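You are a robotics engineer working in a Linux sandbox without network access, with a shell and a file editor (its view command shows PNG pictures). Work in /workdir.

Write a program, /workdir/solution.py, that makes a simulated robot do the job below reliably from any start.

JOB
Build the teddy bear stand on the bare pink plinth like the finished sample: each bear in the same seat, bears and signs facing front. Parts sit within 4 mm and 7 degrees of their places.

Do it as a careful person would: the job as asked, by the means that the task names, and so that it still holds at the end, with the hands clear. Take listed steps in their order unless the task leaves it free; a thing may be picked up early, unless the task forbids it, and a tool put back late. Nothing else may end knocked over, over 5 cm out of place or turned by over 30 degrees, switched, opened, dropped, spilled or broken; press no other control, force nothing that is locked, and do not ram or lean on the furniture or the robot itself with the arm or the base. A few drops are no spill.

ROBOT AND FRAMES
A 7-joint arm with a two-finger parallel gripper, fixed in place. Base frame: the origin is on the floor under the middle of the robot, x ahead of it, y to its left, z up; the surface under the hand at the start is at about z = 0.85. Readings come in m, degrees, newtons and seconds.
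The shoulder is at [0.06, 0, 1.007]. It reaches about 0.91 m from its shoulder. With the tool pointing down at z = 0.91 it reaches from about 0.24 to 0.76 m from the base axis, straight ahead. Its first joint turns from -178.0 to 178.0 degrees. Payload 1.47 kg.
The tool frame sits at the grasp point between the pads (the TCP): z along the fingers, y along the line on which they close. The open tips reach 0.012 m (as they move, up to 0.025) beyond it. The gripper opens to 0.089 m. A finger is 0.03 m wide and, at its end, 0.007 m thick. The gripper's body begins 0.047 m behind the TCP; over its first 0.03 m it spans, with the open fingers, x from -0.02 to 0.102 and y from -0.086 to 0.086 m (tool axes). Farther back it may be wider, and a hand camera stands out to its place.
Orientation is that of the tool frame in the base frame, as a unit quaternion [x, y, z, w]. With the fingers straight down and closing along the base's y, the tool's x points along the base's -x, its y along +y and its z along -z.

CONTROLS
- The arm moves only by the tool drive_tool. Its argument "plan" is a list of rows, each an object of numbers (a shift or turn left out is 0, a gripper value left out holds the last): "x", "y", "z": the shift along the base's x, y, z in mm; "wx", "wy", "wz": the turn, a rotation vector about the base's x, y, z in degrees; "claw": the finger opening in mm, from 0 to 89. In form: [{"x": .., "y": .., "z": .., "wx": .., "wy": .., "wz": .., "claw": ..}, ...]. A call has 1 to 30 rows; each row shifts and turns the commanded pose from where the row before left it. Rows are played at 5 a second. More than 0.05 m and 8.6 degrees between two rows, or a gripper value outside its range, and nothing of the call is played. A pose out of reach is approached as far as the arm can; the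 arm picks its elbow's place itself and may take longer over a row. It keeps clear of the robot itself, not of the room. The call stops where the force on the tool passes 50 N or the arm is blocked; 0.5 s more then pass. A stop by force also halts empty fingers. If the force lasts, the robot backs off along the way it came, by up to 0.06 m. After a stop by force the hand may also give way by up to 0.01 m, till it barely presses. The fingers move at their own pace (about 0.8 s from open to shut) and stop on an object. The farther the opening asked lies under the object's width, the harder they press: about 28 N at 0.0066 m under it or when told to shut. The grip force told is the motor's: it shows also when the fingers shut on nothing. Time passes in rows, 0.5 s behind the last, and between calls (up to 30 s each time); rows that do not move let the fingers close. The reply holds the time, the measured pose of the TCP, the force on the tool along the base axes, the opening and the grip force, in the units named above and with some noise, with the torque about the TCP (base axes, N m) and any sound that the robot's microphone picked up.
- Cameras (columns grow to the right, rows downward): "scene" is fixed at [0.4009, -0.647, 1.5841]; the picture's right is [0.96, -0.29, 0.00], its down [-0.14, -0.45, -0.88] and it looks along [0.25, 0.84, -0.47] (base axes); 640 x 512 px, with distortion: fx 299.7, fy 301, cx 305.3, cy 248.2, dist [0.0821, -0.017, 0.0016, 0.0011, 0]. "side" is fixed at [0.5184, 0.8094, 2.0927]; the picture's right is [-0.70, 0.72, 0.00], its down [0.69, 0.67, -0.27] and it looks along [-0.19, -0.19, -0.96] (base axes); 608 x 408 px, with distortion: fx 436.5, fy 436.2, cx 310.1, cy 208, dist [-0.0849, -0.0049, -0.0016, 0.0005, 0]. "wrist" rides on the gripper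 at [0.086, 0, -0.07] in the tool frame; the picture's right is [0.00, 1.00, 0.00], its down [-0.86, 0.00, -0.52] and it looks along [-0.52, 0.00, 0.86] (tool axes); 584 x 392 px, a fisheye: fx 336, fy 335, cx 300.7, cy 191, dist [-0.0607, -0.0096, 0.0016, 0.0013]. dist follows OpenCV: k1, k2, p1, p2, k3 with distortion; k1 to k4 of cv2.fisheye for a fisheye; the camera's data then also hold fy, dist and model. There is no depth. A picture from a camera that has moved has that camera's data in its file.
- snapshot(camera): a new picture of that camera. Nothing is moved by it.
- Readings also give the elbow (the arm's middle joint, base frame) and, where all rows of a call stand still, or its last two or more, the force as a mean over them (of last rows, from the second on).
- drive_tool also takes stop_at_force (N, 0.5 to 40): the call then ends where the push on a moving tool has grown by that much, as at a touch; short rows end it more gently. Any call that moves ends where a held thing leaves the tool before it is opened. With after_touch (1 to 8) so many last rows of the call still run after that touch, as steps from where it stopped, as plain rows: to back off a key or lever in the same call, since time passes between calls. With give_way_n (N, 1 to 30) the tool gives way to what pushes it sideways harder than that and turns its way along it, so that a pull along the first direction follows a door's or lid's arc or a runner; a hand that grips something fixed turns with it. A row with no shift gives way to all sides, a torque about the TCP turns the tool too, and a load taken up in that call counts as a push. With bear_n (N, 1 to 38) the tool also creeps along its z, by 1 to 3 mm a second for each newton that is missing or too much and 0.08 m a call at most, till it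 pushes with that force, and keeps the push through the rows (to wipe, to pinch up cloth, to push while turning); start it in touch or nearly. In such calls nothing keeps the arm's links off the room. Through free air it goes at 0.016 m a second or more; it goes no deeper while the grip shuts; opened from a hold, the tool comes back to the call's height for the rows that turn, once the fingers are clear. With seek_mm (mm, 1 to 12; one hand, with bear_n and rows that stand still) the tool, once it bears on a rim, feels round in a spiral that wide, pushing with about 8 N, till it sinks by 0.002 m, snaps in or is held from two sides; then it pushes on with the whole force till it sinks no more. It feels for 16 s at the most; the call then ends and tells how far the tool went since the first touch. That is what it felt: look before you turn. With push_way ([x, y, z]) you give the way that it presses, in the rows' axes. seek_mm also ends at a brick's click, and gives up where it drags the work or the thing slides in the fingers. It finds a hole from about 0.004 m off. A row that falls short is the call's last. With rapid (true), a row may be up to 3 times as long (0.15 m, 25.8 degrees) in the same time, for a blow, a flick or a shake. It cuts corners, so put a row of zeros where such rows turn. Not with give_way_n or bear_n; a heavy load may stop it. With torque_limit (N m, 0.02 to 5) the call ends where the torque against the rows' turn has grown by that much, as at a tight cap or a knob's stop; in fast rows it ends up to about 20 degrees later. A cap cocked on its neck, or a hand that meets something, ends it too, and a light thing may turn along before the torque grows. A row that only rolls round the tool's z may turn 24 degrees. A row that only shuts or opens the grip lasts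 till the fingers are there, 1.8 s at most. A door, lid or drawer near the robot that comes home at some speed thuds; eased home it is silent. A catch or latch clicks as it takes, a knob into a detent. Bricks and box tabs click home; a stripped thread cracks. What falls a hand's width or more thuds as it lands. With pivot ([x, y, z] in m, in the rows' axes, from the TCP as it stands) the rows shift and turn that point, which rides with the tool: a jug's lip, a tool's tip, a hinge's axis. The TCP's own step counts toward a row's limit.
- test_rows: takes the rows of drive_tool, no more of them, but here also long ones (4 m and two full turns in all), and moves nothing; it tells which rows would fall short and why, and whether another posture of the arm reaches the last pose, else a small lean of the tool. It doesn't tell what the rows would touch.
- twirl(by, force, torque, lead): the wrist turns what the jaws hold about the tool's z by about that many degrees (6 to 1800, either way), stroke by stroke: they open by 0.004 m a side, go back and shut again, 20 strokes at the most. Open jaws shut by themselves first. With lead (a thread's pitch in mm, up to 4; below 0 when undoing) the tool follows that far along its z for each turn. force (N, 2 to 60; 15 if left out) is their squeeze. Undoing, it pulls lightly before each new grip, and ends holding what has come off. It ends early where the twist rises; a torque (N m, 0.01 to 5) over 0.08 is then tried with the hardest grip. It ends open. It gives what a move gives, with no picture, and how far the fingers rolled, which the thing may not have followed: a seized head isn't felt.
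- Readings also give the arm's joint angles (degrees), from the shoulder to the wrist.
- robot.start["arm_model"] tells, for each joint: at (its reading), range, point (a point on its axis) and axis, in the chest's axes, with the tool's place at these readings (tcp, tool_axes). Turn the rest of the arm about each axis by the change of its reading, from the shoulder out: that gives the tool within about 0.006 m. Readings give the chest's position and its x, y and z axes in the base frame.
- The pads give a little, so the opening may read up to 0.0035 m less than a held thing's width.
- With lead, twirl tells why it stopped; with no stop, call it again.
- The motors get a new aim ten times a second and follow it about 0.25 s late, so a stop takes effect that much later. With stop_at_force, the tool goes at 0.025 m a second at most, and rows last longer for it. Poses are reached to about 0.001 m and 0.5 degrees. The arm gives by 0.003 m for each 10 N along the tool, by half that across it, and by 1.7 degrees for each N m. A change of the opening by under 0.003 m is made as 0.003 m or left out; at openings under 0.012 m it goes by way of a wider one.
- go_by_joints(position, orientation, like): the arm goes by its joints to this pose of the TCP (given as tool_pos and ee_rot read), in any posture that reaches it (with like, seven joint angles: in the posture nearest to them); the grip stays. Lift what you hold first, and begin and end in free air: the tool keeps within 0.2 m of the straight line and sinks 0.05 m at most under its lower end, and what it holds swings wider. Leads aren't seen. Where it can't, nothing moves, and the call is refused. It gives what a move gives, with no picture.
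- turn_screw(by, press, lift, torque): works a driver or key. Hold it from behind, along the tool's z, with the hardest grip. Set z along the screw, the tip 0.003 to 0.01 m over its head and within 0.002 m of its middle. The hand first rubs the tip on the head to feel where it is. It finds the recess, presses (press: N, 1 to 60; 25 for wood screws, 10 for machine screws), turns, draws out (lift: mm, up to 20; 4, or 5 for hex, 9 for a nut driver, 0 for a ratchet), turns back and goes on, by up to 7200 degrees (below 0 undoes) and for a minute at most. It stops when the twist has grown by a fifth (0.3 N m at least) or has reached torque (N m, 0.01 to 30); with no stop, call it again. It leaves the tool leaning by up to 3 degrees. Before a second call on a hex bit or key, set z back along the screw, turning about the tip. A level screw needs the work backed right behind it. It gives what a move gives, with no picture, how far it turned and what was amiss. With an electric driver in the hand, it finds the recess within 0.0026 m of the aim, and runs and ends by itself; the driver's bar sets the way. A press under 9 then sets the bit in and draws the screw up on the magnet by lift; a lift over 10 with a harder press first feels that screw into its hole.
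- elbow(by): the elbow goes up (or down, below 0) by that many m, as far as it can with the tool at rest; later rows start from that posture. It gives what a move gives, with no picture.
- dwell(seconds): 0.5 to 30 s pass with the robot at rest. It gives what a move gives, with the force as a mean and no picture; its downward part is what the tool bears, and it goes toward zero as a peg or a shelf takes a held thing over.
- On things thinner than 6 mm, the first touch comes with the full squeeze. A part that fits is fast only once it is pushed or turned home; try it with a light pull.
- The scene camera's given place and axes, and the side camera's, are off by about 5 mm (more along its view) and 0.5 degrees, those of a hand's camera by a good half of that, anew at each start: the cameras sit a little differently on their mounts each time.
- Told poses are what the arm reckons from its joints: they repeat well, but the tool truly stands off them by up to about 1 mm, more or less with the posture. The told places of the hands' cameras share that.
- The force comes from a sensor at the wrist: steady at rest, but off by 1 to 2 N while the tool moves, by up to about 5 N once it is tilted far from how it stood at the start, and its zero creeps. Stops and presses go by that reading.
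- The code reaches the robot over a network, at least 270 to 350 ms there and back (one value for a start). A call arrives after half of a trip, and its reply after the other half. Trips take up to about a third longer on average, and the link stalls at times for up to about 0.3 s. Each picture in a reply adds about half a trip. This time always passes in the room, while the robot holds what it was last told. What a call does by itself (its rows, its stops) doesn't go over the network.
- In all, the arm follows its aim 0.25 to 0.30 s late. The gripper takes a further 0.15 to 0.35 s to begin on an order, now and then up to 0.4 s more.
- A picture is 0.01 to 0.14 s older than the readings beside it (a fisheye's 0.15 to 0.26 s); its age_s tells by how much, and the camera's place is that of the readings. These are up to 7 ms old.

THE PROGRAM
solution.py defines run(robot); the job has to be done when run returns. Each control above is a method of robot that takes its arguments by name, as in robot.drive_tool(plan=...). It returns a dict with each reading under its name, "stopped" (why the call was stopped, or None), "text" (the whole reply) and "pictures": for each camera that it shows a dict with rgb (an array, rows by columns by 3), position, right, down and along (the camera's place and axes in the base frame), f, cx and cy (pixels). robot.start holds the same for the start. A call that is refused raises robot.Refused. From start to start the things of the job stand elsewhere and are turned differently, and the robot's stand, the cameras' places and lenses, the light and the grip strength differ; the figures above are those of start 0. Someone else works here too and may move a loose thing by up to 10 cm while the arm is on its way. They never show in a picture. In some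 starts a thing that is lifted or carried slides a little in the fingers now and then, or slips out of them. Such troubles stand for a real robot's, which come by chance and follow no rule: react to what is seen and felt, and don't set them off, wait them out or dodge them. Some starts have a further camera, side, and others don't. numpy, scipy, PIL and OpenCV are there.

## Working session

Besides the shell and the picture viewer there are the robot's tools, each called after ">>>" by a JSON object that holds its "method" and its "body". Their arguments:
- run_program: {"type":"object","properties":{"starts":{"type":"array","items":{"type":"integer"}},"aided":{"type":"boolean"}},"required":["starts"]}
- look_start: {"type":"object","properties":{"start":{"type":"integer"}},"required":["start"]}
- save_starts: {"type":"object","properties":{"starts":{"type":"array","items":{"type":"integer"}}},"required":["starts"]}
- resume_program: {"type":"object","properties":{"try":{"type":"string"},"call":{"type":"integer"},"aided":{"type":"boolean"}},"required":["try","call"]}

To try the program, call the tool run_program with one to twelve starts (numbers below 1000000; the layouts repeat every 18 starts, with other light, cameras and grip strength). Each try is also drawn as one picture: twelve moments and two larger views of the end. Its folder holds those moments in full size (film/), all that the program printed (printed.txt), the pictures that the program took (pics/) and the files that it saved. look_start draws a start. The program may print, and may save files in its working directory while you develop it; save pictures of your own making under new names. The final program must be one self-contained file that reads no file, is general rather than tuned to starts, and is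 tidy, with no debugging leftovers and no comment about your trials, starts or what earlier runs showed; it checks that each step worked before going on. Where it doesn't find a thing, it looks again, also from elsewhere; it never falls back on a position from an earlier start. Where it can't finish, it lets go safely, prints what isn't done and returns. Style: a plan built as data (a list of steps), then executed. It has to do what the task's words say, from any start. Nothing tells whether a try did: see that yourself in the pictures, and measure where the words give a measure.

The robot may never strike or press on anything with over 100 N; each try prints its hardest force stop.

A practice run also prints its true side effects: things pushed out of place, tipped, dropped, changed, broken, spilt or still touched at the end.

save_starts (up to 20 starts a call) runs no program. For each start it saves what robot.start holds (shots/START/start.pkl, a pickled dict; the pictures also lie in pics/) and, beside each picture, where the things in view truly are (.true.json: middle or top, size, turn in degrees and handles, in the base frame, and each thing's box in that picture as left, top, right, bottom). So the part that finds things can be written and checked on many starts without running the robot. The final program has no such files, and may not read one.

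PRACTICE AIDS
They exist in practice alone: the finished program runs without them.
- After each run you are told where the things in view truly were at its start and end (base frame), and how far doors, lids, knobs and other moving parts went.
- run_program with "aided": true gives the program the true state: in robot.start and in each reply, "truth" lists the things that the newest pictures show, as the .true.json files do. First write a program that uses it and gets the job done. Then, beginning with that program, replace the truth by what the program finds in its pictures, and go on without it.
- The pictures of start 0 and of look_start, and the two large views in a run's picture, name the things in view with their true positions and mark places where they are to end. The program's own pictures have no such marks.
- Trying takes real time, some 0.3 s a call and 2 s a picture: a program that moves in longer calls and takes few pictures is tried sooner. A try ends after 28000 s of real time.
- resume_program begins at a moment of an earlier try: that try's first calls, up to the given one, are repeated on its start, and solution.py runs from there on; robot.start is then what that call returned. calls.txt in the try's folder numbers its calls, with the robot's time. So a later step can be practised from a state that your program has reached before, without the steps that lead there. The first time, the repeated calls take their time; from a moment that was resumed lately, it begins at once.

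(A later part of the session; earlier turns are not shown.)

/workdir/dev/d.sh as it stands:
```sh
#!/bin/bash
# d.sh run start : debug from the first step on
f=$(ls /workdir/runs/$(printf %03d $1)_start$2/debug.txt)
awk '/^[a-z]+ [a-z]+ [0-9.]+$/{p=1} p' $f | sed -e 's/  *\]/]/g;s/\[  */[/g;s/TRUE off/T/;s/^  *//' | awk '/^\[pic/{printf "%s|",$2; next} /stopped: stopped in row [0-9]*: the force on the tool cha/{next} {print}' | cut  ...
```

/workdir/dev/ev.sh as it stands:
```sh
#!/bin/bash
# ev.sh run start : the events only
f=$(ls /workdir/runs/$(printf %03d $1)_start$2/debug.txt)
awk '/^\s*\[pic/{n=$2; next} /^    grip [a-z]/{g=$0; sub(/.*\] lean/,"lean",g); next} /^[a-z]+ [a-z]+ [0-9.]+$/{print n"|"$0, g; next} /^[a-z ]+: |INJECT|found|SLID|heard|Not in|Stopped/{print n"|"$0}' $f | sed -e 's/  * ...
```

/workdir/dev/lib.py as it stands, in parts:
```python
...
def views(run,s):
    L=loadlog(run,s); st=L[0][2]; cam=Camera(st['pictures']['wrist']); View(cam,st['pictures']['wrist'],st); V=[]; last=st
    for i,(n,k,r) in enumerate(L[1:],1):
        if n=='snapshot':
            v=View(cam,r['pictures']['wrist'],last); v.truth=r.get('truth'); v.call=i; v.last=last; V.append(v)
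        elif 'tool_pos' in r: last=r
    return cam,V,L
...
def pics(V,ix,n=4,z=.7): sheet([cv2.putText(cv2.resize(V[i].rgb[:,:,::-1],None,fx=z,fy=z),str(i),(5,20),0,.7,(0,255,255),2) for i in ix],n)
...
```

```bash
cd /workdir; python dev/score.py 30 0; for s in 20 33; do echo == $s; sh dev/ev.sh 30 $s | sed 's/ w 0\.[0-9]* roll.*\] / /'; done
```

```text
030_start19 | worst 1.4mm 1deg | seated 13 plinth min 0.65 clock 719.5
030_start20 | worst 79.9mm 1deg pocket bear(0, -60) 79.9mm 1deg | seated 14 plinth min 0.55 clock 1709.2
030_start29 | worst 1.8mm 2deg | seated 32 plinth min 0.69 clock 914.3
030_start33 | worst 528.0mm 3deg square step(0, 65.5) 528.0mm 3deg pocket bear(80, -60) 80.5mm 1deg pocket bear(38, 3.5) 75.6mm 0deg pocket bear(0, 65.5) 91.6mm 0deg | seated 15 plinth min 0.02 clock 1703.9
030_start34 | worst 430.1mm 90deg short post(-85, 3.5) 3.0mm 4deg long step(0, 3.5) 26.6mm 76deg tall post(0, 65.5) 264.6mm 90deg square step(0, 65.5) 430.1mm 28deg pocket bear(0, -60) 5.1mm 6deg pocket bear(-80, -60) 5.1mm 7deg pocket bear(80, -60) 3.1mm 3deg pocket bear(-38, 3.5) 78.1mm 76deg pocket bear(38, 3.5) 73.1mm 75deg pocket bear(0, 65.5) 159.8mm 75deg | seated 25 plinth min 0.68 clock 1699.8
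030_start35 | worst 1.7mm 5deg pocket bear(0, -60) 1.7mm 5deg | seated 18 plinth min 0.64 clock 781.1
== 20
22|left post 143.1 lean [8, 8] True
29|sale sign 179.2 lean [8, 8] True
36|heart sign 216.6 lean [0, 0] True
44|yellow bear 252.7 lean [8, 8] True
47|INJECT drop yellow bear 10 20
47|yellow bear: the held thing left the tool
71| found yellow bear 0.43 0.47 T [0.4 1.2 -1.3] yaw -0.0 tilt 100
82| found white bear 0.43 0.45 T [1.5 1. -0.2] yaw -0.2 tilt 0
82|red bear 582.9 lean [8, 8] True
89|purple bear 624.2 lean [8, 8] True
96|tall post 666.7 lean [8, 8] True
103|right post 707.6 lean [48, 48] True
110|long step 746.8 lean [16, 16] True
117|pink bear 793.2 lean [24, 24] True
124|white bear 833.1 lean [-7, -8] True
131|square step 868.7 lean [32, 32] True
134|INJECT drop square step 10 34
134| [call 422 ['heard: thud']]
134|square step: the held thing left the tool
137| found square step 0.57 0.9 T [0.9 -0.3 0.7] yaw -0.5 tilt 0
137|square step 921.8 lean [11, 8] True
141| held 0.57 0.47 | 0.63 0.63 SLID [-1.6 0.6 4.2] [-1.2 -4.3 -0.8] T [-0.9 -0.5 2.2] yaw 0.7 tilt 0
143| held 0.67 0.66 | 0.68 0.96 SLID [-2.3 0.7 6.1] [-0.1 0.1 -0.1] T [-0.6 -0.4 -0.6] yaw -0.3 tilt 5
145|brown bear 965.8 lean [8, 8] True
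152|yellow bear 1005.5 lean [48, 38] False
158|yellow bear 1050.3 lean [56, -43] True
164|final look 1087.2 lean [56, -43] True
== 33
22|left post 136.8 lean [8, 8] True
23|left post: the left post is not where it was
26|left post 160.9 lean [8, 8] True
29|left post: stopped in row 11: the held thing left the tool
35| found left post 0.42 0.89 T [0.6 -0.7 0.4] yaw -2.3 tilt 90
35|sale sign 222.8 lean [16, 16] True
42|heart sign 258.6 lean [0, 0] True
45|INJECT drop heart sign 9 13
45|heart sign: the held thing left the tool
66|right post 448.8 lean [24, 24] True
97| found heart sign 0.21 0.56 T [0.8 -0.9 1.7] yaw 0.1 tilt 0
97|heart sign 643.5 lean [0, 0] True
104|left post 673.7 lean [32, 32] False
110|left post 734.2 lean [-32, 60] True
113| [call 365 ['heard: thud']]
113|left post: stopped in row 5: the held thing left the tool
116| found left post 0.53 0.9 T [2. -0.4 -1.3] yaw 6.4 tilt 90
116|left post 787.3 lean [0, -6] False
122|left post 843.0 lean [8, 9] False
128|left post 886.1 lean [-24, 64] True
130|left post: the left post is not as it was
133|left post 922.6 lean [8, 7] False
138|left post: stopped in row 3: the held thing left the tool
141| found left post 0.52 0.9 T [1. -1.1 1.] yaw 5.0 tilt 90
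141|left post 983.7 lean [56, -34] True
147|left post 1034.5 lean [16, 16] True
154|yellow bear 1076.4 lean [-8, -8] True
161|white bear 1115.4 lean [64, 64] True
162|white bear: the white bear is not where it was
177| found white bear 0.56 0.53 T [214.3 -76.1 -54.6] yaw 67.5 tilt 0
177|long step 1251.2 lean [0, 0] True
185|red bear 1316.9 lean [0, 0] True
192|pink bear 1359.1 lean [8, 8] True
199|tall post 1407.0 lean [8, 8] True
206|square step 1472.9 lean [24, 24] True
210| held 0.57 0.52 | 0.61 0.72 SLID [0.5 0.7 6.6] [0.1 -10. -0.9] T [-0.7 -1.5 1.4] yaw 1.4 tilt 5
211|square step: the square step has turned too far in the fingers
212| held 0.70 0.66 | 0.73 0.93 SLID [-0.9 0.4 7.4] [-0.9 -6.2 -0.2] T [-0.4 0.7 0.3] yaw 0.5 tilt 5
```

```bash
cd /workdir && sh dev/ev.sh 30 34 | sed 's/ w 0\.[0-9]* roll.*\] / /' | cut -c1-110; sh dev/d.sh 30 20 | grep -v '^[0-9|]*[a-z]* [a-z]* \[' | awk '/^(47|48)\|/{p=1} /^84\|/{p=0} p' | cut -c1-120
```

```text
19|right post 111.1 lean [8, 8] True
26|sale sign 146.7 lean [-16, -16] True
33|left post 186.6 lean [40, 40] True
45|long step 242.7 lean [8, 8] True
55|yellow bear 287.1 lean [8, 8] True
62|red bear 321.8 lean [16, 16] True
69|purple bear 362.1 lean [8, 8] True
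72|purple bear: the purple bear has moved
75| found purple bear 0.56 0.71 T [0.8 -0.1 -0.6] yaw -0.1 tilt 0
75|purple bear 395.4 lean [16, 16] True
81|purple bear 433.7 lean [0, 0] True
88|pink bear 470.5 lean [16, 16] True
91|INJECT drop pink bear 9 23
91|pink bear: the held thing left the tool
97| found pink bear 0.59 0.46 T [-0.9 -2.5 -1.8] yaw -1.8 tilt 99
97|white bear 535.4 lean [8, 8] True
104|heart sign 570.4 lean [0, 0] True
107|INJECT drop heart sign 4 12
107|heart sign: the held thing left the tool
110| found heart sign 0.33 0.71 T [-0.7 -0.8 2.3] yaw 0.2 tilt 0
110|heart sign 614.5 lean [0, 0] True
117|pink bear 647.4 lean [0, -17] False
123|pink bear 689.7 lean [-32, 65] True
129|pink bear 727.2 lean [8, 8] True
136|tall post 763.6 lean [24, 24] True
147| held 0.51 0.65 | 0.57 0.85 SLID [0.8 1.1 2.5] [-1.6 9.2 -1.7] T [6.1 2.4 -2.8] yaw 1.3 tilt 6
148| held 0.57 0.54 | 0.58 0.79 SLID [-1.2 0.5 4.8] [-3.1 12. -2.9] T [7.5 1.4 -5.1] yaw 2.0 tilt 9
158| held 0.36 0.41 | 0.38 0.56 SLID [17.2 5.7 4.5] [-4.3 16.5 -3.1] T [26.3 9.7 -2.4] yaw 1.8 tilt 13
160| held 0.35 0.32 | 0.35 0.47 SLID [15.2 5.8 12.4] [-4.5 19.4 -3.1] T [26.3 10.4 -12.8] yaw 1.7 tilt 16
165|tall post: the tall post is not seen where it was put
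168| found tall post 0.51 0.85 T [0. -0.7 -1.1] yaw -10.4 tilt 90
246|tall post 1438.7 lean [0, -1] False
249|tall post: there is no clear way
47|check yellow bear 0.72 0.87 moved 0.4 mm 0.0 deg T [0.2  0.3 -0.4] yaw -0.6 tilt 0
grip 0.0431 0.0423 28.2 [0.4, 0.3, -0.4]
INJECT drop yellow bear 10 20
yellow bear: the held thing left the tool
48|49|50|plinth 0.63 [0.4 0.6 0.1] 0.05
check sale sign 0.21 0.57 moved 1.0 mm 0.4 deg T [0.  0.6 0.1] yaw 0.2 tilt 0
check purple bear 0.58 0.46 moved 4.3 mm 5.9 deg T [-0.2  0.3 -0.4] yaw -0.8 tilt 0
check white bear 0.34 0.38 moved 0.2 mm 0.5 deg T [1.4  1.4 -0.6] yaw 0.3 tilt 0
found yellow bear 0.43 0.47 T [0.4  1.2 -1.3] yaw -0.0 tilt 100
check white bear 0.34 0.38 moved 0.2 mm 0.5 deg T [1.4  1.4 -0.6] yaw 0.3 tilt 0
81|refused [0.286 -0.04   1.146] [-71.  -56.    0.  143.   51.  112. -104.] [12.8, -17.1, -1.9, 109.8, -5.0, 85.1, 66.5]
refused [0.286 -0.04   1.146] [-71.  -56.    0.  143.   51.  112. -104.] [1.3, -11.2, -2.1, 93.5, -0.4, 97.6, 0.3]
found white bear 0.43 0.45 T [1.5  1.  -0.2] yaw -0.2 tilt 0
no grip right post 0.006 False 0
no grip right post 0.003 False 0
no grip right post 0.003 False 0
no grip yellow bear 0.003 False 2
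grip red bear 1.18 [0.012 0.012] lean [8, 8] w 0.0423 roll [39, -36] [0.425 0.248 0.876] True
red bear 582.9
83|check red bear 0.37 0.6 moved 0.2 mm 0.0 deg T [1.   0.3 -0.6] yaw -0.6 tilt 0
```

```bash
cd /workdir && sh dev/d.sh 30 34 | grep -v '^[0-9|]*[a-z]* [a-z]* \[' | awk '/^(136|137)\|/{p=1} /^169\|/{p=0} p' | sed 's/ yaw/ y/;s/ tilt/ t/' | cut -c1-125
```

```text
136|check pink bear 0.58 0.85 moved 0.4 mm 0.3 deg T [-0.  -0.8  0.] y 0.1 t 0
grip tall post 0.81 [0.012  0.0104] lean [24, 24] w 0.02 roll [-38, -1] [0.505 0.429 0.858] True
tall post 763.6
137|check tall post 0.63 0.89 moved 0.5 mm 0.9 deg T [-0.5 -0.5  0.7] y -0.0 t 0
138|check tall post 0.72 0.86 moved 0.1 mm 0.1 deg T [-0.6 -0.5  0.7] y 0.1 t 0
139|check tall post 0.47 0.78 moved 0.6 mm 0.4 deg T [-0.8 -1.   0.7] y 0.5 t 0
grip 0.0198 0.02 27.8 [-0.4, 0.0, 0.4]
140|held 0.38 0.87 | 0.41 0.90 [0.6  0.3 -0.] [-0.1  0.4  0.] T [0.4 -1.2 -0.] y -0.3 t 0
141|held 0.38 0.86 | 0.41 0.86 [0.5 0.3 0.] [-0.2  0.5  0.1] T [0.4 -1.2 -0.1] y -0.4 t 0
142|held 0.51 0.90 | 0.52 0.93 [2.   0.9 -0.2] [-0.3  1.6 -0.1] T [1.8 -0.2  1.2] y -0.2 t 0
143|held 0.53 0.79 | 0.54 0.80 [3.1  1.4 -0.5] [-0.3  2.9 -0.1] T [4.1 0.2 1.9] y -0.3 t 1
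144|held 0.56 0.78 | 0.56 0.78 [4.   1.7 -0.9] [-0.2  4.  -0.1] T [5.  0.9 2.3] y -0.2 t 3
145|held 0.53 0.71 | 0.53 0.78 [5.2  2.  -1.2] [-0.3  4.9 -0.1] T [6.3 2.  2.8] y -0.2 t 3
seated 20.2 [-0.5, -0.4, 0.9]
146|held 0.56 0.75 | 0.55 0.85 [5.6  2.3 -1.6] [-0.6  5.9 -0.3] T [8.1 2.1 3.4] y -0.2 t 5
147|held 0.51 0.65 | 0.57 0.85 SLID [0.8 1.1 2.5] [-1.6  9.2 -1.7] T [6.1  2.4 -2.8] y 1.3 t 6
148|held 0.57 0.54 | 0.58 0.79 SLID [-1.2  0.5  4.8] [-3.1 12.  -2.9] T [7.5  1.4 -5.1] y 2.0 t 9
149|held 0.56 0.66 | 0.58 0.73 [1.9 1.3 4.8] [-3.5 12.2 -3.2] T [9.6  2.6 -5.5] y 2.2 t 12
150|held 0.52 0.60 | 0.53 0.69 [5.5 2.3 4.9] [-3.8 12.6 -3.3] T [13.5  4.6 -4.4] y 2.2 t 12
seated 13.9 [-0.3, -0.5, 1.4]
151|held 0.49 0.52 | 0.50 0.60 [8.9 3.4 4.9] [-3.8 13.1 -3.1] T [17.2  6.4 -4.1] y 2.0 t 13
152|held 0.44 0.36 | 0.51 0.56 [8.6 3.5 4.9] [-4.  13.1 -3.1] T [17.   5.7 -4.6] y 2.0 t 13
seated 14.2 [0.0, -0.3, 1.0]
153|held 0.47 0.54 | 0.50 0.65 [11.3  4.3  4.9] [-4.3 13.  -3.1] T [19.8  7.  -4.3] y 1.8 t 13
154|held 0.42 0.55 | 0.45 0.57 [13.4  4.7  4.8] [-4.1 13.7 -3.] T [21.5  8.2 -3.1] y 1.8 t 13
155|held 0.40 0.52 | 0.43 0.60 [15.2  5.4  4.7] [-4.3 14.  -2.9] T [23.7  8.4 -3.6] y 1.6 t 14
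156|held 0.39 0.48 | 0.38 0.58 [15.7  5.6  4.6] [-4.2 14.2 -2.9] T [23.9  8.5 -3.1] y 1.6 t 14
157|held 0.36 0.45 | 0.44 0.44 [17.4  5.9  4.7] [-4.1 14.4 -2.8] T [25.4  9.5 -3.4] y 1.6 t 14
seated 15.9 [3.0, 2.2, -0.3]
158|held 0.36 0.41 | 0.38 0.56 SLID [17.2  5.7  4.5] [-4.3 16.5 -3.1] T [26.3  9.7 -2.4] y 1.8 t 13
159|held 0.35 0.31 | 0.40 0.38 [17.3  5.7  4.5] [-4.3 16.5 -3.1] T [25.9 10.5 -4.3] y 1.9 t 15
seated 14.2 [2.2, 1.5, 0.5]
160|held 0.35 0.32 | 0.35 0.47 SLID [15.2  5.8 12.4] [-4.5 19.4 -3.1] T [26.3  10.4 -12.8] y 1.7 t 16
161|held 0.33 0.49 | 0.36 0.44 [16.1  5.9 12.1] [-4.6 19.9 -3.1] T [26.6  10.7 -12.5] y 1.8 t 17
162|held 0.32 0.41 | 0.33 0.47 [17.2  6.  12.] [-4.6 20.1 -3.1] T [28.   12.  -12.7] y 1.8 t 17
163|held 0.31 0.41 | 0.37 0.43 [19.9  6.  12.] [-4.6 20.5 -3.2] T [29.2  13.7 -12.9] y 1.9 t 17
164|held 0.29 0.37 | 0.34 0.44 [21.6  6.4 11.9] [-4.7 20.7 -3.1] T [30.3  13.4 -12.6] y 1.9 t 15
seated 6.1 [1.3, 0.6, 0.9]
165|check tall post 0.37 0.28 moved 4.9 mm 5.1 deg T [-13.  -30.1  36.7] y -2.3 t 90
tall post: the tall post is not seen where it was put
166|167|168|plinth 0.73 [-0.3  0.  -0.] 0.03
check tall post 0.37 0.28 moved 20.8 mm 1.6 deg T [-30.6 -25.4  36.7] y 1.3 t 90
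check sale sign 0.26 0.56 moved 0.6 mm 0.3 deg T [0.3 -0.6 -0.2] y -0.1 t 0
check heart sign 0.28 0.49 moved 0.3 mm 1.0 deg T [-0.3 -0.8  0.8] y 0.9 t 0
check red bear 0.27 0.45 moved 0.6 mm 1.8 deg T [0.7 -0.5 -0.8] y 0.2 t 0
check yellow bear 0.27 0.36 moved 0.3 mm 0.8 deg T [0.4  0.3 -0.8] y 0.4 t 0
check purple bear 0.26 0.46 moved 0.3 mm 0.2 deg T [0.5 -0.3 -0.7] y -0.3 t 0
check pink bear 0.3 0.25 moved 24.7 mm 1.2 deg T [15.1 11.6 10.6] y -18.0 t 28
check white bear 0.17 0.21 moved 25.3 mm 69.0 deg T [47.6 13.3  9.6] y 87.3 t 27
check tall post 0.39 0.33 moved 20.5 mm 1.0 deg T [-30.4 -25.7  36.7] y 1.9 t 90
found tall post 0.51 0.85 T [0.  -0.7 -1.1] y -10.4 t 90
check yellow bear 0.25 0.33 moved 0.3 mm 0.8 deg T [0.4  0.4 -0.8] y 0.4 t 0
check pink bear 0.3 0.25 moved 24.7 mm 1.2 deg T [15.1 11.6 10.6] y -18.0 t 28
check white bear 0.17 0.21 moved 25.3 mm 69.0 deg T [47.6 13.3  9.6] y 87.3 t 27
no grip tall post 0.006 False 0
grip tall post 2.2 [0.0048 0.012] lean [0, -1] w 0.0199 roll [-5, -50] [0.593 0.273 0.86] False
tall post 1438.7
247|check tall post 0.43 0.78 moved 1.9 mm 1.0 deg T [-0.7 -1.9 -1.4] y -14.3 t 90
248|check tall post 0.12 0.85 moved 3.5 mm 3.0 deg T [-1.1 -2.2 -1.3] y 23.6 t 90
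249|check tall post 0.57 0.96 moved 1.1 mm 0.2 deg T [-2.  -2.9 -1.1] y 11.8 t 90
grip 0.0198 0.0199 28.2 [0.0, -0.3, 0.2]
route 1.352 1.088 0.0036 False True
tall post: there is no clear way
250|held 0.49 0.90 | 0.49 0.85 [-0.1 -0.  -0.1] [0.  -0.1 -0.2] T [-2.8 -2.5 -1.3] y -17.3 t 89
251|held 0.50 0.88 | 0.48 0.84 [-0.  -0.  -0.2] [-0.  -0.1 -0.2] T [-2.1 -2.5 -1.6] y 42.1 t 89
seated -1.6 [-0.1, -0.5, 0.1]
252|check tall post 0.6 0.96 moved 2.0 mm 1.8 deg T [-3.4 -3.1  0.3] y 6.2 t 90
253|254|255|check tall post 0.48 0.92 moved 4.2 mm 1.6 deg T [-0.1 -1.   0.] y -30.9 t 90
check square step 0.64 0.98 moved 2.0 mm 1.2 deg T [-0.2 -1.5  0.] y 0.4 t 0
check purple bear 0.47 0.62 moved 2.0 mm 3.3 deg T [0.5 -0.1 -0.9] y -0.1 t 0
check brown bear 0.51 0.7 moved 3.3 mm 3.1 deg T [-0.2  0.3 -0.8] y -0.0 t 0
Traceback (most recent call last):
return super().go(pose, **k)
raise Trouble('there is no clear way')
<run_path>.Trouble: there is no clear way
During handling of the above exception, another exception occurred:
Traceback (most recent call last):
B(robot).run()
seen = best_of([seen, self.follow_up(thing, leads, views, fallen=bool(thing.kind.grips))])
close = self.look_round(point)
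return self.look_at(target, [(0.36, -70, -28), (0.36, 0, 32), (0.36, 70, -28)])
views.append(self.look())
view = View(self.camera, self.robot.snapshot(camera='wrist')['pictures']['wrist'], self.reading)
if s.log[-1][2].get('clock', 0) - s.start['clock'] > MODE.get('cap', 2400): raise SystemExit('cap')
SystemExit: cap
```

```bash
cd /workdir && export OMP_NUM_THREADS=1 OPENBLAS_NUM_THREADS=1 && cat > /tmp/p.py <<'EOF'
exec(open('/workdir/dev/lib.py').read())
cam,V,L=views(30,34); pics(V,[139,140,141,143,145,147,149,153,157,160,164,166],4,.62)
EOF
python /tmp/p.py
```

```text
(no output)
```

View /tmp/m.png

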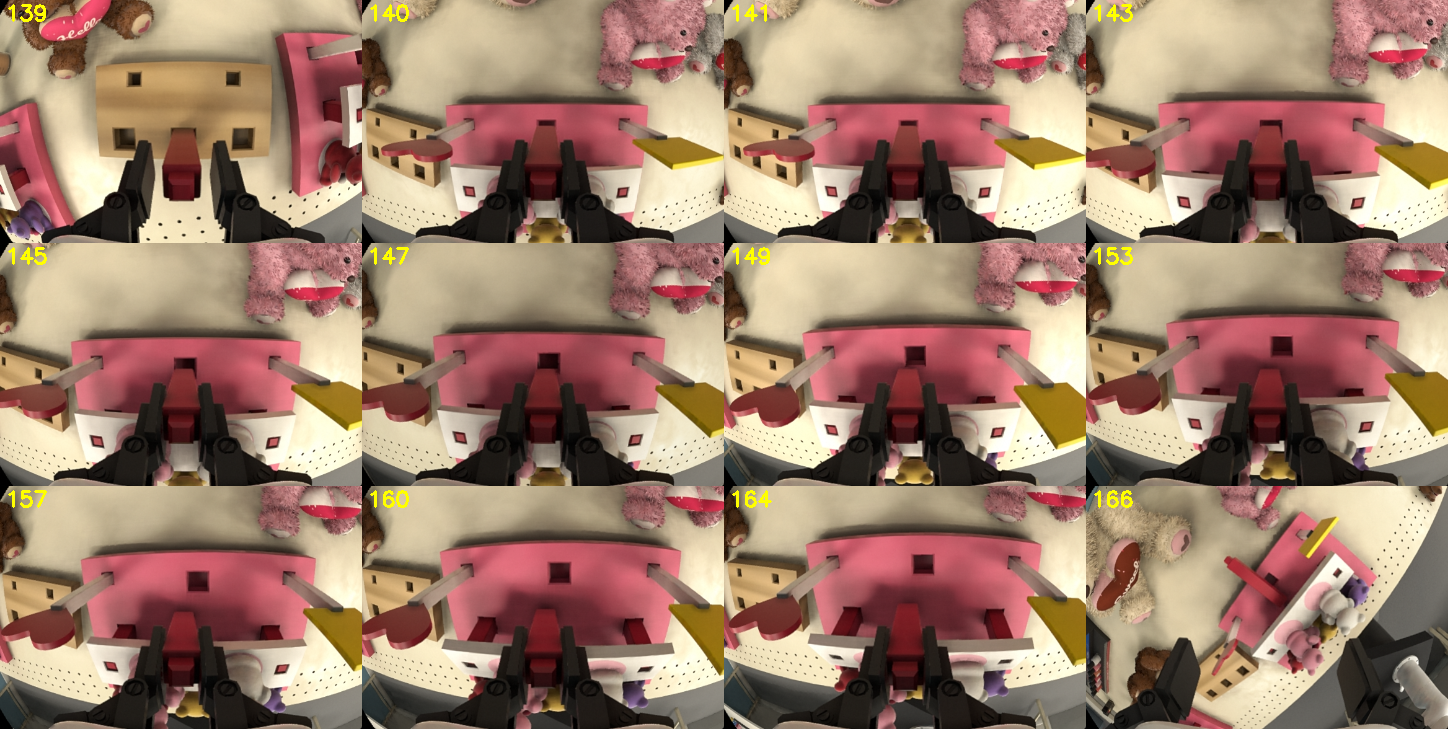

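```bash
cd /workdir && f(){ sh dev/d.sh $1 $2 | grep -v '^[0-9|]*[a-z]* [a-z]* \[' | awk -F'|' -v a=$3 -v b=$4 '$1~/^[0-9]+$/{n=$1} n>=a&&n<=b' | sed 's/ yaw/ y/;s/ tilt/ t/;s/  */ /g' | cut -c1-125; }; echo 'f(){ sh /workdir/dev/d.sh $1 $2 | grep -v "^[0-9|]*[a-z]* [a-z]* \[" | awk -F"|" -v a=$3 -v b=$4 '"'"'$1~/^[0-9]+$/{n=$1} n>=a&&n<=b'"'"' | sed "s/ yaw/ y/;s/ tilt/ t/;s/  */ /g" | cut -c1-125; }; f "$@"' > dev/f.sh; f 30 33 23 45; echo; f 30 33 154 215
```

```text
23|check left post 0.13 0.48 moved 0.5 mm 5.6 deg T [1.9 -0.4 0.1] y 3.4 t 0
left post: the left post is not where it was
24|25|26|check left post 0.36 0.71 moved 0.9 mm 2.6 deg T [1.6 -0.2 0.] y 0.5 t 0
check long step 0.78 0.98 moved 0.9 mm 0.1 deg T [0.7 -0.2 -0.] y 0.2 t 0
check tall post 0.61 0.83 moved 2.0 mm 0.2 deg T [0.8 -0.1 1.] y -0.2 t 0
grip left post 0.7 [0.012 0.012] lean [8, 8] w 0.02 roll [49, 60] [0.226 0.483 0.858] True
left post 160.9
27|check left post 0.32 0.67 moved 0.4 mm 0.3 deg T [1.3 -0.4 0.] y 0.2 t 0
28|check left post 0.49 0.76 moved 0.5 mm 0.5 deg T [1.7 -0.7 0.1] y 0.7 t 0
29|check left post 0.79 0.96 moved 0.3 mm 0.0 deg T [1.7 -0.8 0.4] y 0.8 t 0
grip 0.02 0.02 28.1 [0.2, 0.2, 0.0]
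[call 96 stopped: stopped in row 11: the held thing left the to]
left post: stopped in row 11: the held thing left the tool; the commanded pose is now the measured one
30|31|32|check long step 0.67 0.96 moved 1.1 mm 0.2 deg T [1.2 -1.1 -0.4] y -0.0 t 0
check tall post 0.42 0.67 moved 0.6 mm 0.9 deg T [0.4 -0.7 0.9] y -1.1 t 0
check sale sign 0.51 0.72 moved 1.1 mm 1.7 deg T [-0.2 -0.7 0.1] y 0.2 t 0
check heart sign 0.51 0.59 moved 0.9 mm 2.3 deg T [0.9 -0.5 0.9] y -1.1 t 0
found left post 0.42 0.89 T [0.6 -0.7 0.4] y -2.3 t 90
no grip left post 0.006 False 0
no grip right post 0.006 False 0
grip sale sign 1.64 [0.012 0.012] lean [16, 16] w 0.004 roll [46, 82] [0.398 0.387 0.858] True
sale sign 222.8
36|check sale sign 0.37 0.65 moved 0.4 mm 0.2 deg T [0.1 -0.9 0.1] y 0.3 t 0
37|check sale sign 0.46 0.84 moved 0.4 mm 0.6 deg T [0.4 -1.1 0.1] y 0.9 t 0
38|check sale sign 0.53 0.87 moved 0.7 mm 0.8 deg T [0.6 -1.7 0.1] y 0.1 t 0
grip 0.004 0.004 25.9 [0.1, 0.3, -0.5]
39|held -0.00 0.52 | 0.03 0.65 [0.3 0.2 -0.] [-0. 0.1 0.1] T [0.7 -0.9 0.4] y -0.2 t 0
40|held -0.01 0.53 | 0.03 0.68 [0.4 0.2 -0.] [-0. 0.1 0.1] T [0.8 -0.9 0.3] y -0.2 t 0
41|held -0.01 0.45 | 0.02 0.50 [0.2 0.2 -0.] [0. 0. 0.2] T [0.5 -1.8 0.3] y -0.3 t 0
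seated -0.2 [0.2, 0.2, 0.3]
42|check sale sign 0.31 0.73 moved 0.2 mm 0.1 deg T [0.6 -0.9 0.3] y -0.1 t 0
no grip left post 0.006 False 0
no grip right post 0.006 False 0
grip heart sign 0.44 [0.012 0.012] lean [0, 0] w 0.004 roll [51, 62] [0.267 0.538 0.858] True
heart sign 258.6
43|check heart sign 0.33 0.78 moved 0.1 mm 1.4 deg T [0.8 -0.5 0.9] y 0.3 t 0
44|check heart sign 0.39 0.81 moved 0.5 mm 0.0 deg T [0.9 -0.9 0.9] y 0.3 t 0
45|check heart sign 0.53 0.7 moved 0.2 mm 0.1 deg T [0.6 -0.8 0.9] y 0.2 t 0
grip 0.004 0.004 25.9 [0.3, 0.5, -0.5]
INJECT drop heart sign 9 13
heart sign: the held thing left the tool
no grip left post 0.006 False 0
grip right post 2.63 [0.0119 0.0068] lean [24, 24] w 0.02 roll [6, -102] [0.336 0.354 0.858] True
right post 448.8

154|check left post 0.72 0.9 moved 0.5 mm 0.2 deg T [0.1 -0.6 0.8] y 1.0 t 0
no grip white bear 0.006 False 0
no grip white bear 0.003 False 0
no grip white bear 0.0005 False 0
grip yellow bear 0.59 [0.012 0.012] lean [-8, -8] w 0.0423 roll [-11, -17] [0.26 0.27 0.877] True
yellow bear 1076.4
155|check yellow bear 0.61 0.71 moved 1.8 mm 0.4 deg T [1.8 0.4 -0.6] y 0.9 t 0
156|check yellow bear 0.66 0.76 moved 1.2 mm 0.2 deg T [0.6 0.4 -0.6] y 0.7 t 0
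157|check yellow bear 0.7 0.81 moved 0.5 mm 0.2 deg T [0.3 0. -0.3] y 0.9 t 0
grip 0.0432 0.0423 27.5 [0.6, 1.3, -1.3]
158|held 0.38 0.62 | 0.36 0.63 [-0.1 -0.2 0.] [0.1 0. -0.1] T [0.9 -0.2 0.2] y 1.0 t 0
159|held 0.38 0.61 | 0.37 0.64 [-0.1 -0.2 0.1] [0. 0. -0.1] T [-0.1 -0.1 0.2] y 1.0 t 0
160|held 0.25 0.56 | 0.24 0.58 [-0.1 -0.2 0.2] [0. 0. -0.2] T [0.4 0. -0.8] y 1.1 t 0
seated -1.2 [0.0, 0.9, -1.0]
161|check yellow bear 0.4 0.57 moved 1.1 mm 0.0 deg T [0.8 0.4 0.6] y 0.8 t 0
no grip white bear 0.006 False 0
no grip white bear 0.003 False 0
grip white bear 5.61 [0.0023 0.012] lean [64, 64] w 0.0372 roll [115, 72] [0.67 0.21 0.85] True
white bear 1115.4
162|check white bear -0.17 0.1 moved 2.8 mm 3.9 deg T [-10.7 53.5 0.6] y -13.3 t 0
white bear: the white bear is not where it was
163|164|165|plinth 0.79 [0.3 -0.4 -0.8] 0.03
check right post 0.53 0.82 moved 0.3 mm 0.4 deg T [1. -0.6 0.7] y -0.0 t 0
check sale sign 0.25 0.6 moved 0.8 mm 0.4 deg T [0.2 -0.7 0.7] y -0.7 t 0
check yellow bear 0.42 0.48 moved 0.3 mm 0.5 deg T [0.9 -0.1 -0.4] y 0.3 t 0
check purple bear 0.58 0.68 moved 12.9 mm 35.5 deg T [0.7 0.8 -0.3] y -0.6 t 0
check pink bear 0.59 0.58 moved 0.8 mm 0.5 deg T [1.7 0.4 -0.4] y 1.3 t 0
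check white bear -0.17 0.07 moved 0.7 mm 4.0 deg T [-11.2 50.9 -0.2] y -5.3 t 0
check white bear -0.17 0.07 moved 0.7 mm 4.0 deg T [-11.2 50.9 -0.2] y -5.3 t 0
found white bear 0.56 0.53 T [214.3 -76.1 -54.6] y 67.5 t 0
no grip long step 0.006 False 18
grip long step 3.73 [0.0068 0.0044] lean [0, 0] w 0.058 roll [43, 79] [0.311 0.307 0.921] True
long step 1251.2
178|check long step 0.6 0.99 moved 0.4 mm 0.1 deg T [0.9 -0.8 -0.3] y 0.1 t 0
179|check long step 0.51 0.92 moved 0.9 mm 0.1 deg T [1.1 -1.6 0.1] y 0.1 t 0
180|check long step 0.35 0.88 moved 0.7 mm 0.0 deg T [1.4 -1.8 0.6] y 0.1 t 0
grip 0.058 0.058 28.1 [0.7, 1.1, -0.9]
181|held 0.30 0.93 | 0.30 0.98 [0.7 0.2 -0.3] [-0. -0.1 -0.2] T [0.8 -1.2 1.5] y -0.2 t 0
182|held 0.30 0.96 | 0.30 0.97 [0.8 0.2 -0.4] [-0. -0.1 -0.2] T [0.8 -0.9 0.7] y -0.1 t 0
183|held 0.28 0.98 | 0.28 0.99 [0.9 0.3 -0.5] [-0. -0.1 -0.2] T [-0.2 -0.8 1.6] y -0.1 t 0
184|held 0.27 0.98 | 0.27 0.98 [0.9 0.3 -0.6] [-0.1 -0.1 -0.2] T [0.2 -0.7 1.4] y 0.5 t 0
seated 0.2 [0.6, 1.1, -0.3]
185|check long step 0.43 0.95 moved 0.5 mm 0.3 deg T [-0. -0.8 0.9] y 0.4 t 0
grip red bear 1.27 [0.012 0.012] lean [0, 0] w 0.0423 roll [-125, -29] [0.213 0.335 0.877] True
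red bear 1316.9
186|check red bear 0.26 0.56 moved 0.2 mm 0.6 deg T [0.6 -0.7 -0.5] y 0.9 t 0
187|check red bear 0.51 0.65 moved 0.5 mm 0.2 deg T [0.4 -0.2 -0.5] y 0.7 t 0
188|check red bear 0.7 0.65 moved 0.5 mm 0.3 deg T [0.3 0.2 -0.1] y 0.4 t 0
grip 0.0432 0.0423 27.5 [0.5, 1.2, -0.7]
189|held 0.67 0.75 | 0.71 0.78 [0.4 0.3 0.] [-0.1 0. -0.] T [0.3 0.1 -0.5] y -0.4 t 1
190|held 0.68 0.74 | 0.70 0.75 [0.4 0.3 0.1] [-0.1 0. -0.1] T [0.3 -0.8 -0.4] y -0.4 t 0
191|held 0.46 0.36 | 0.48 0.42 [0.4 0.2 0.1] [-0.2 0.1 -0.1] T [0.1 -0.7 -0.8] y -0.3 t 1
seated -1.3 [0.8, 1.3, -0.6]
192|check red bear 0.72 0.65 moved 0.6 mm 0.8 deg T [0.4 -0.1 0.6] y 0.5 t 0
no grip purple bear 0.006 False 28
grip pink bear 0.79 [0.012 0.012] lean [8, 8] w 0.0423 roll [-87, -20] [0.289 0.338 0.934] True
pink bear 1359.1
193|check pink bear 0.73 0.76 moved 0.3 mm 1.5 deg T [1.7 0. -0.4] y -0.2 t 0
194|check pink bear 0.8 0.93 moved 0.9 mm 0.2 deg T [0.8 0.2 -0.3] y -0.4 t 0
195|check pink bear 0.72 0.94 moved 0.5 mm 0.2 deg T [0.6 0.6 -0.1] y -0.2 t 0
grip 0.0432 0.0423 27.4 [0.7, 0.9, 1.7]
196|held 0.51 0.87 | 0.51 0.89 [0.1 -0.2 -0.3] [0.2 0.3 -0.1] T [0.5 0.4 0.5] y -0.4 t 0
197|held 0.54 0.89 | 0.53 0.89 [0.1 -0.1 -0.4] [0.3 0.4 -0.1] T [0.6 -0.5 0.7] y -0.3 t 0
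198|held 0.46 0.80 | 0.46 0.79 [-0. -0. -0.5] [0.3 0.4 -0.2] T [-0.3 -0.2 0.2] y -0.3 t 0
seated 0.1 [0.7, 1.5, -0.4]
199|check pink bear 0.68 0.8 moved 0.5 mm 0.3 deg T [-0.1 -0.1 0.5] y 0.1 t 0
no grip purple bear 0.006 False 33
no grip white bear 0.006 False 0
no grip purple bear 0.003 False 35
no grip white bear 0.003 False 0
no grip white bear 0.003 True 0
no grip purple bear 0.003 False 35
no grip white bear 0.003 False 0
grip tall post 0.98 [0.012 0.0112] lean [8, 8] w 0.02 roll [44, 77] [0.361 0.344 0.859] True
tall post 1407.0
200|check tall post 0.38 0.73 moved 0.5 mm 0.7 deg T [0.5 -1.2 1.] y -0.4 t 0
201|check tall post 0.64 0.81 moved 0.8 mm 0.5 deg T [0.9 -1.8 1.] y -0.9 t 0
202|check tall post 0.65 0.84 moved 0.2 mm 1.0 deg T [1.1 -2. 1.] y 0.1 t 0
grip 0.02 0.02 27.4 [0.4, 1.0, -0.9]
203|held 0.50 0.90 | 0.51 0.91 [0.2 0.2 -0.] [0.1 0.3 -0.] T [0.5 -1. 0.9] y -0.3 t 0
204|held 0.49 0.92 | 0.51 0.92 [-0. 0.3 -0.] [0.2 0.5 -0.] T [0.7 -1. 1.] y -0.3 t 0
205|held 0.44 0.85 | 0.45 0.84 [-0.2 0.3 0.1] [0.2 0.5 -0.] T [0.9 -0.9 0.7] y -0.2 t 0
seated -0.3 [0.4, 1.1, -0.2]
206|check tall post 0.52 0.78 moved 0.6 mm 0.9 deg T [0.7 -0.8 1.2] y 0.7 t 0
no grip purple bear 0.006 False 32
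no grip white bear 0.006 False 0
no grip purple bear 0.003 False 34
no grip white bear 0.003 False 0
no grip white bear 0.003 True 0
no grip purple bear 0.003 False 34
no grip white bear 0.003 False 0
grip square step 2.31 [0.0066 0.0086] lean [24, 24] w 0.058 roll [-54, -13] [0.361 0.343 0.977] True
square step 1472.9
207|check square step 0.22 0.95 moved 1.0 mm 0.2 deg T [0.3 0.7 0.1] y 0.2 t 0
208|check square step 0.7 0.97 moved 0.8 mm 0.2 deg T [-0.4 1.1 0.1] y 0.4 t 0
209|check square step 0.78 0.94 moved 0.5 mm 0.0 deg T [-0.7 1.5 -0.] y 0.4 t 0
grip 0.058 0.058 28.1 [0.2, 1.1, -0.5]
210|held 0.57 0.52 | 0.61 0.72 SLID [0.5 0.7 6.6] [0.1 -10. -0.9] T [-0.7 -1.5 1.4] y 1.4 t 5
211|held 0.61 0.70 | 0.61 0.69 [0.5 0.7 6.6] [0.1 -10. -1.] T [-0.7 -1.5 1.4] y 1.4 t 5
square step: the square step has turned too far in the fingers
212|held 0.70 0.66 | 0.73 0.93 SLID [-0.9 0.4 7.4] [-0.9 -6.2 -0.2] T [-0.4 0.7 0.3] y 0.5 t 5
213|held 0.72 0.93 | 0.72 0.93 [-0.9 0.4 7.4] [-0.9 -6.2 -0.2] T [0.2 1.2 0.3] y 0.3 t 1
seated 0.6 [0.0, 0.9, 0.1]
214|check square step 0.75 1.0 moved 0.8 mm 0.1 deg T [0.1 0.4 -0.1] y 0.5 t 0
215|216|217|check square step 0.56 0.99 moved 1.0 mm 0.0 deg T [0.8 -0.3 -0.4] y 0.6 t 0
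check white bear 0.13 0.12 moved 27.8 mm 12.9 deg T [188.2 -60.8 -54.6] y 54.5 t 0
check brown bear 0.59 0.75 moved 1.3 mm 0.3 deg T [0.3 -0.2 -0.9] y -0.7 t 0
check white bear 0.13 0.12 moved 27.8 mm 12.9 deg T [188.2 -60.8 -54.6] y 54.5 t 0
Traceback (most recent call last):
high = self.lower(shifted(self.line_up(place, height), aside), height, 6 if sunk else 4)
raise Trouble(f'the {self.held.thing.name} has turned too far in the fingers')
<run_path>.Trouble: the square step has turned too far in the fingers
During handling of the above exception, another exception occurred:
Traceback (most recent call last):
B(robot).run()
seen = best_of([seen, self.follow_up(thing, leads, views, fallen=bool(thing.kind.grips))])
close = self.look_round(point)
return self.look_at(target, [(0.36, -70, -28), (0.36, 0, 32), (0.36, 70, -28)])
if not (self.jump(pose) or (self.jump(halfway) and self.jump(pose))):
if s.log[-1][2].get('clock', 0) - s.start['clock'] > MODE.get('cap', 2400): raise SystemExit('cap')
SystemExit: cap
```

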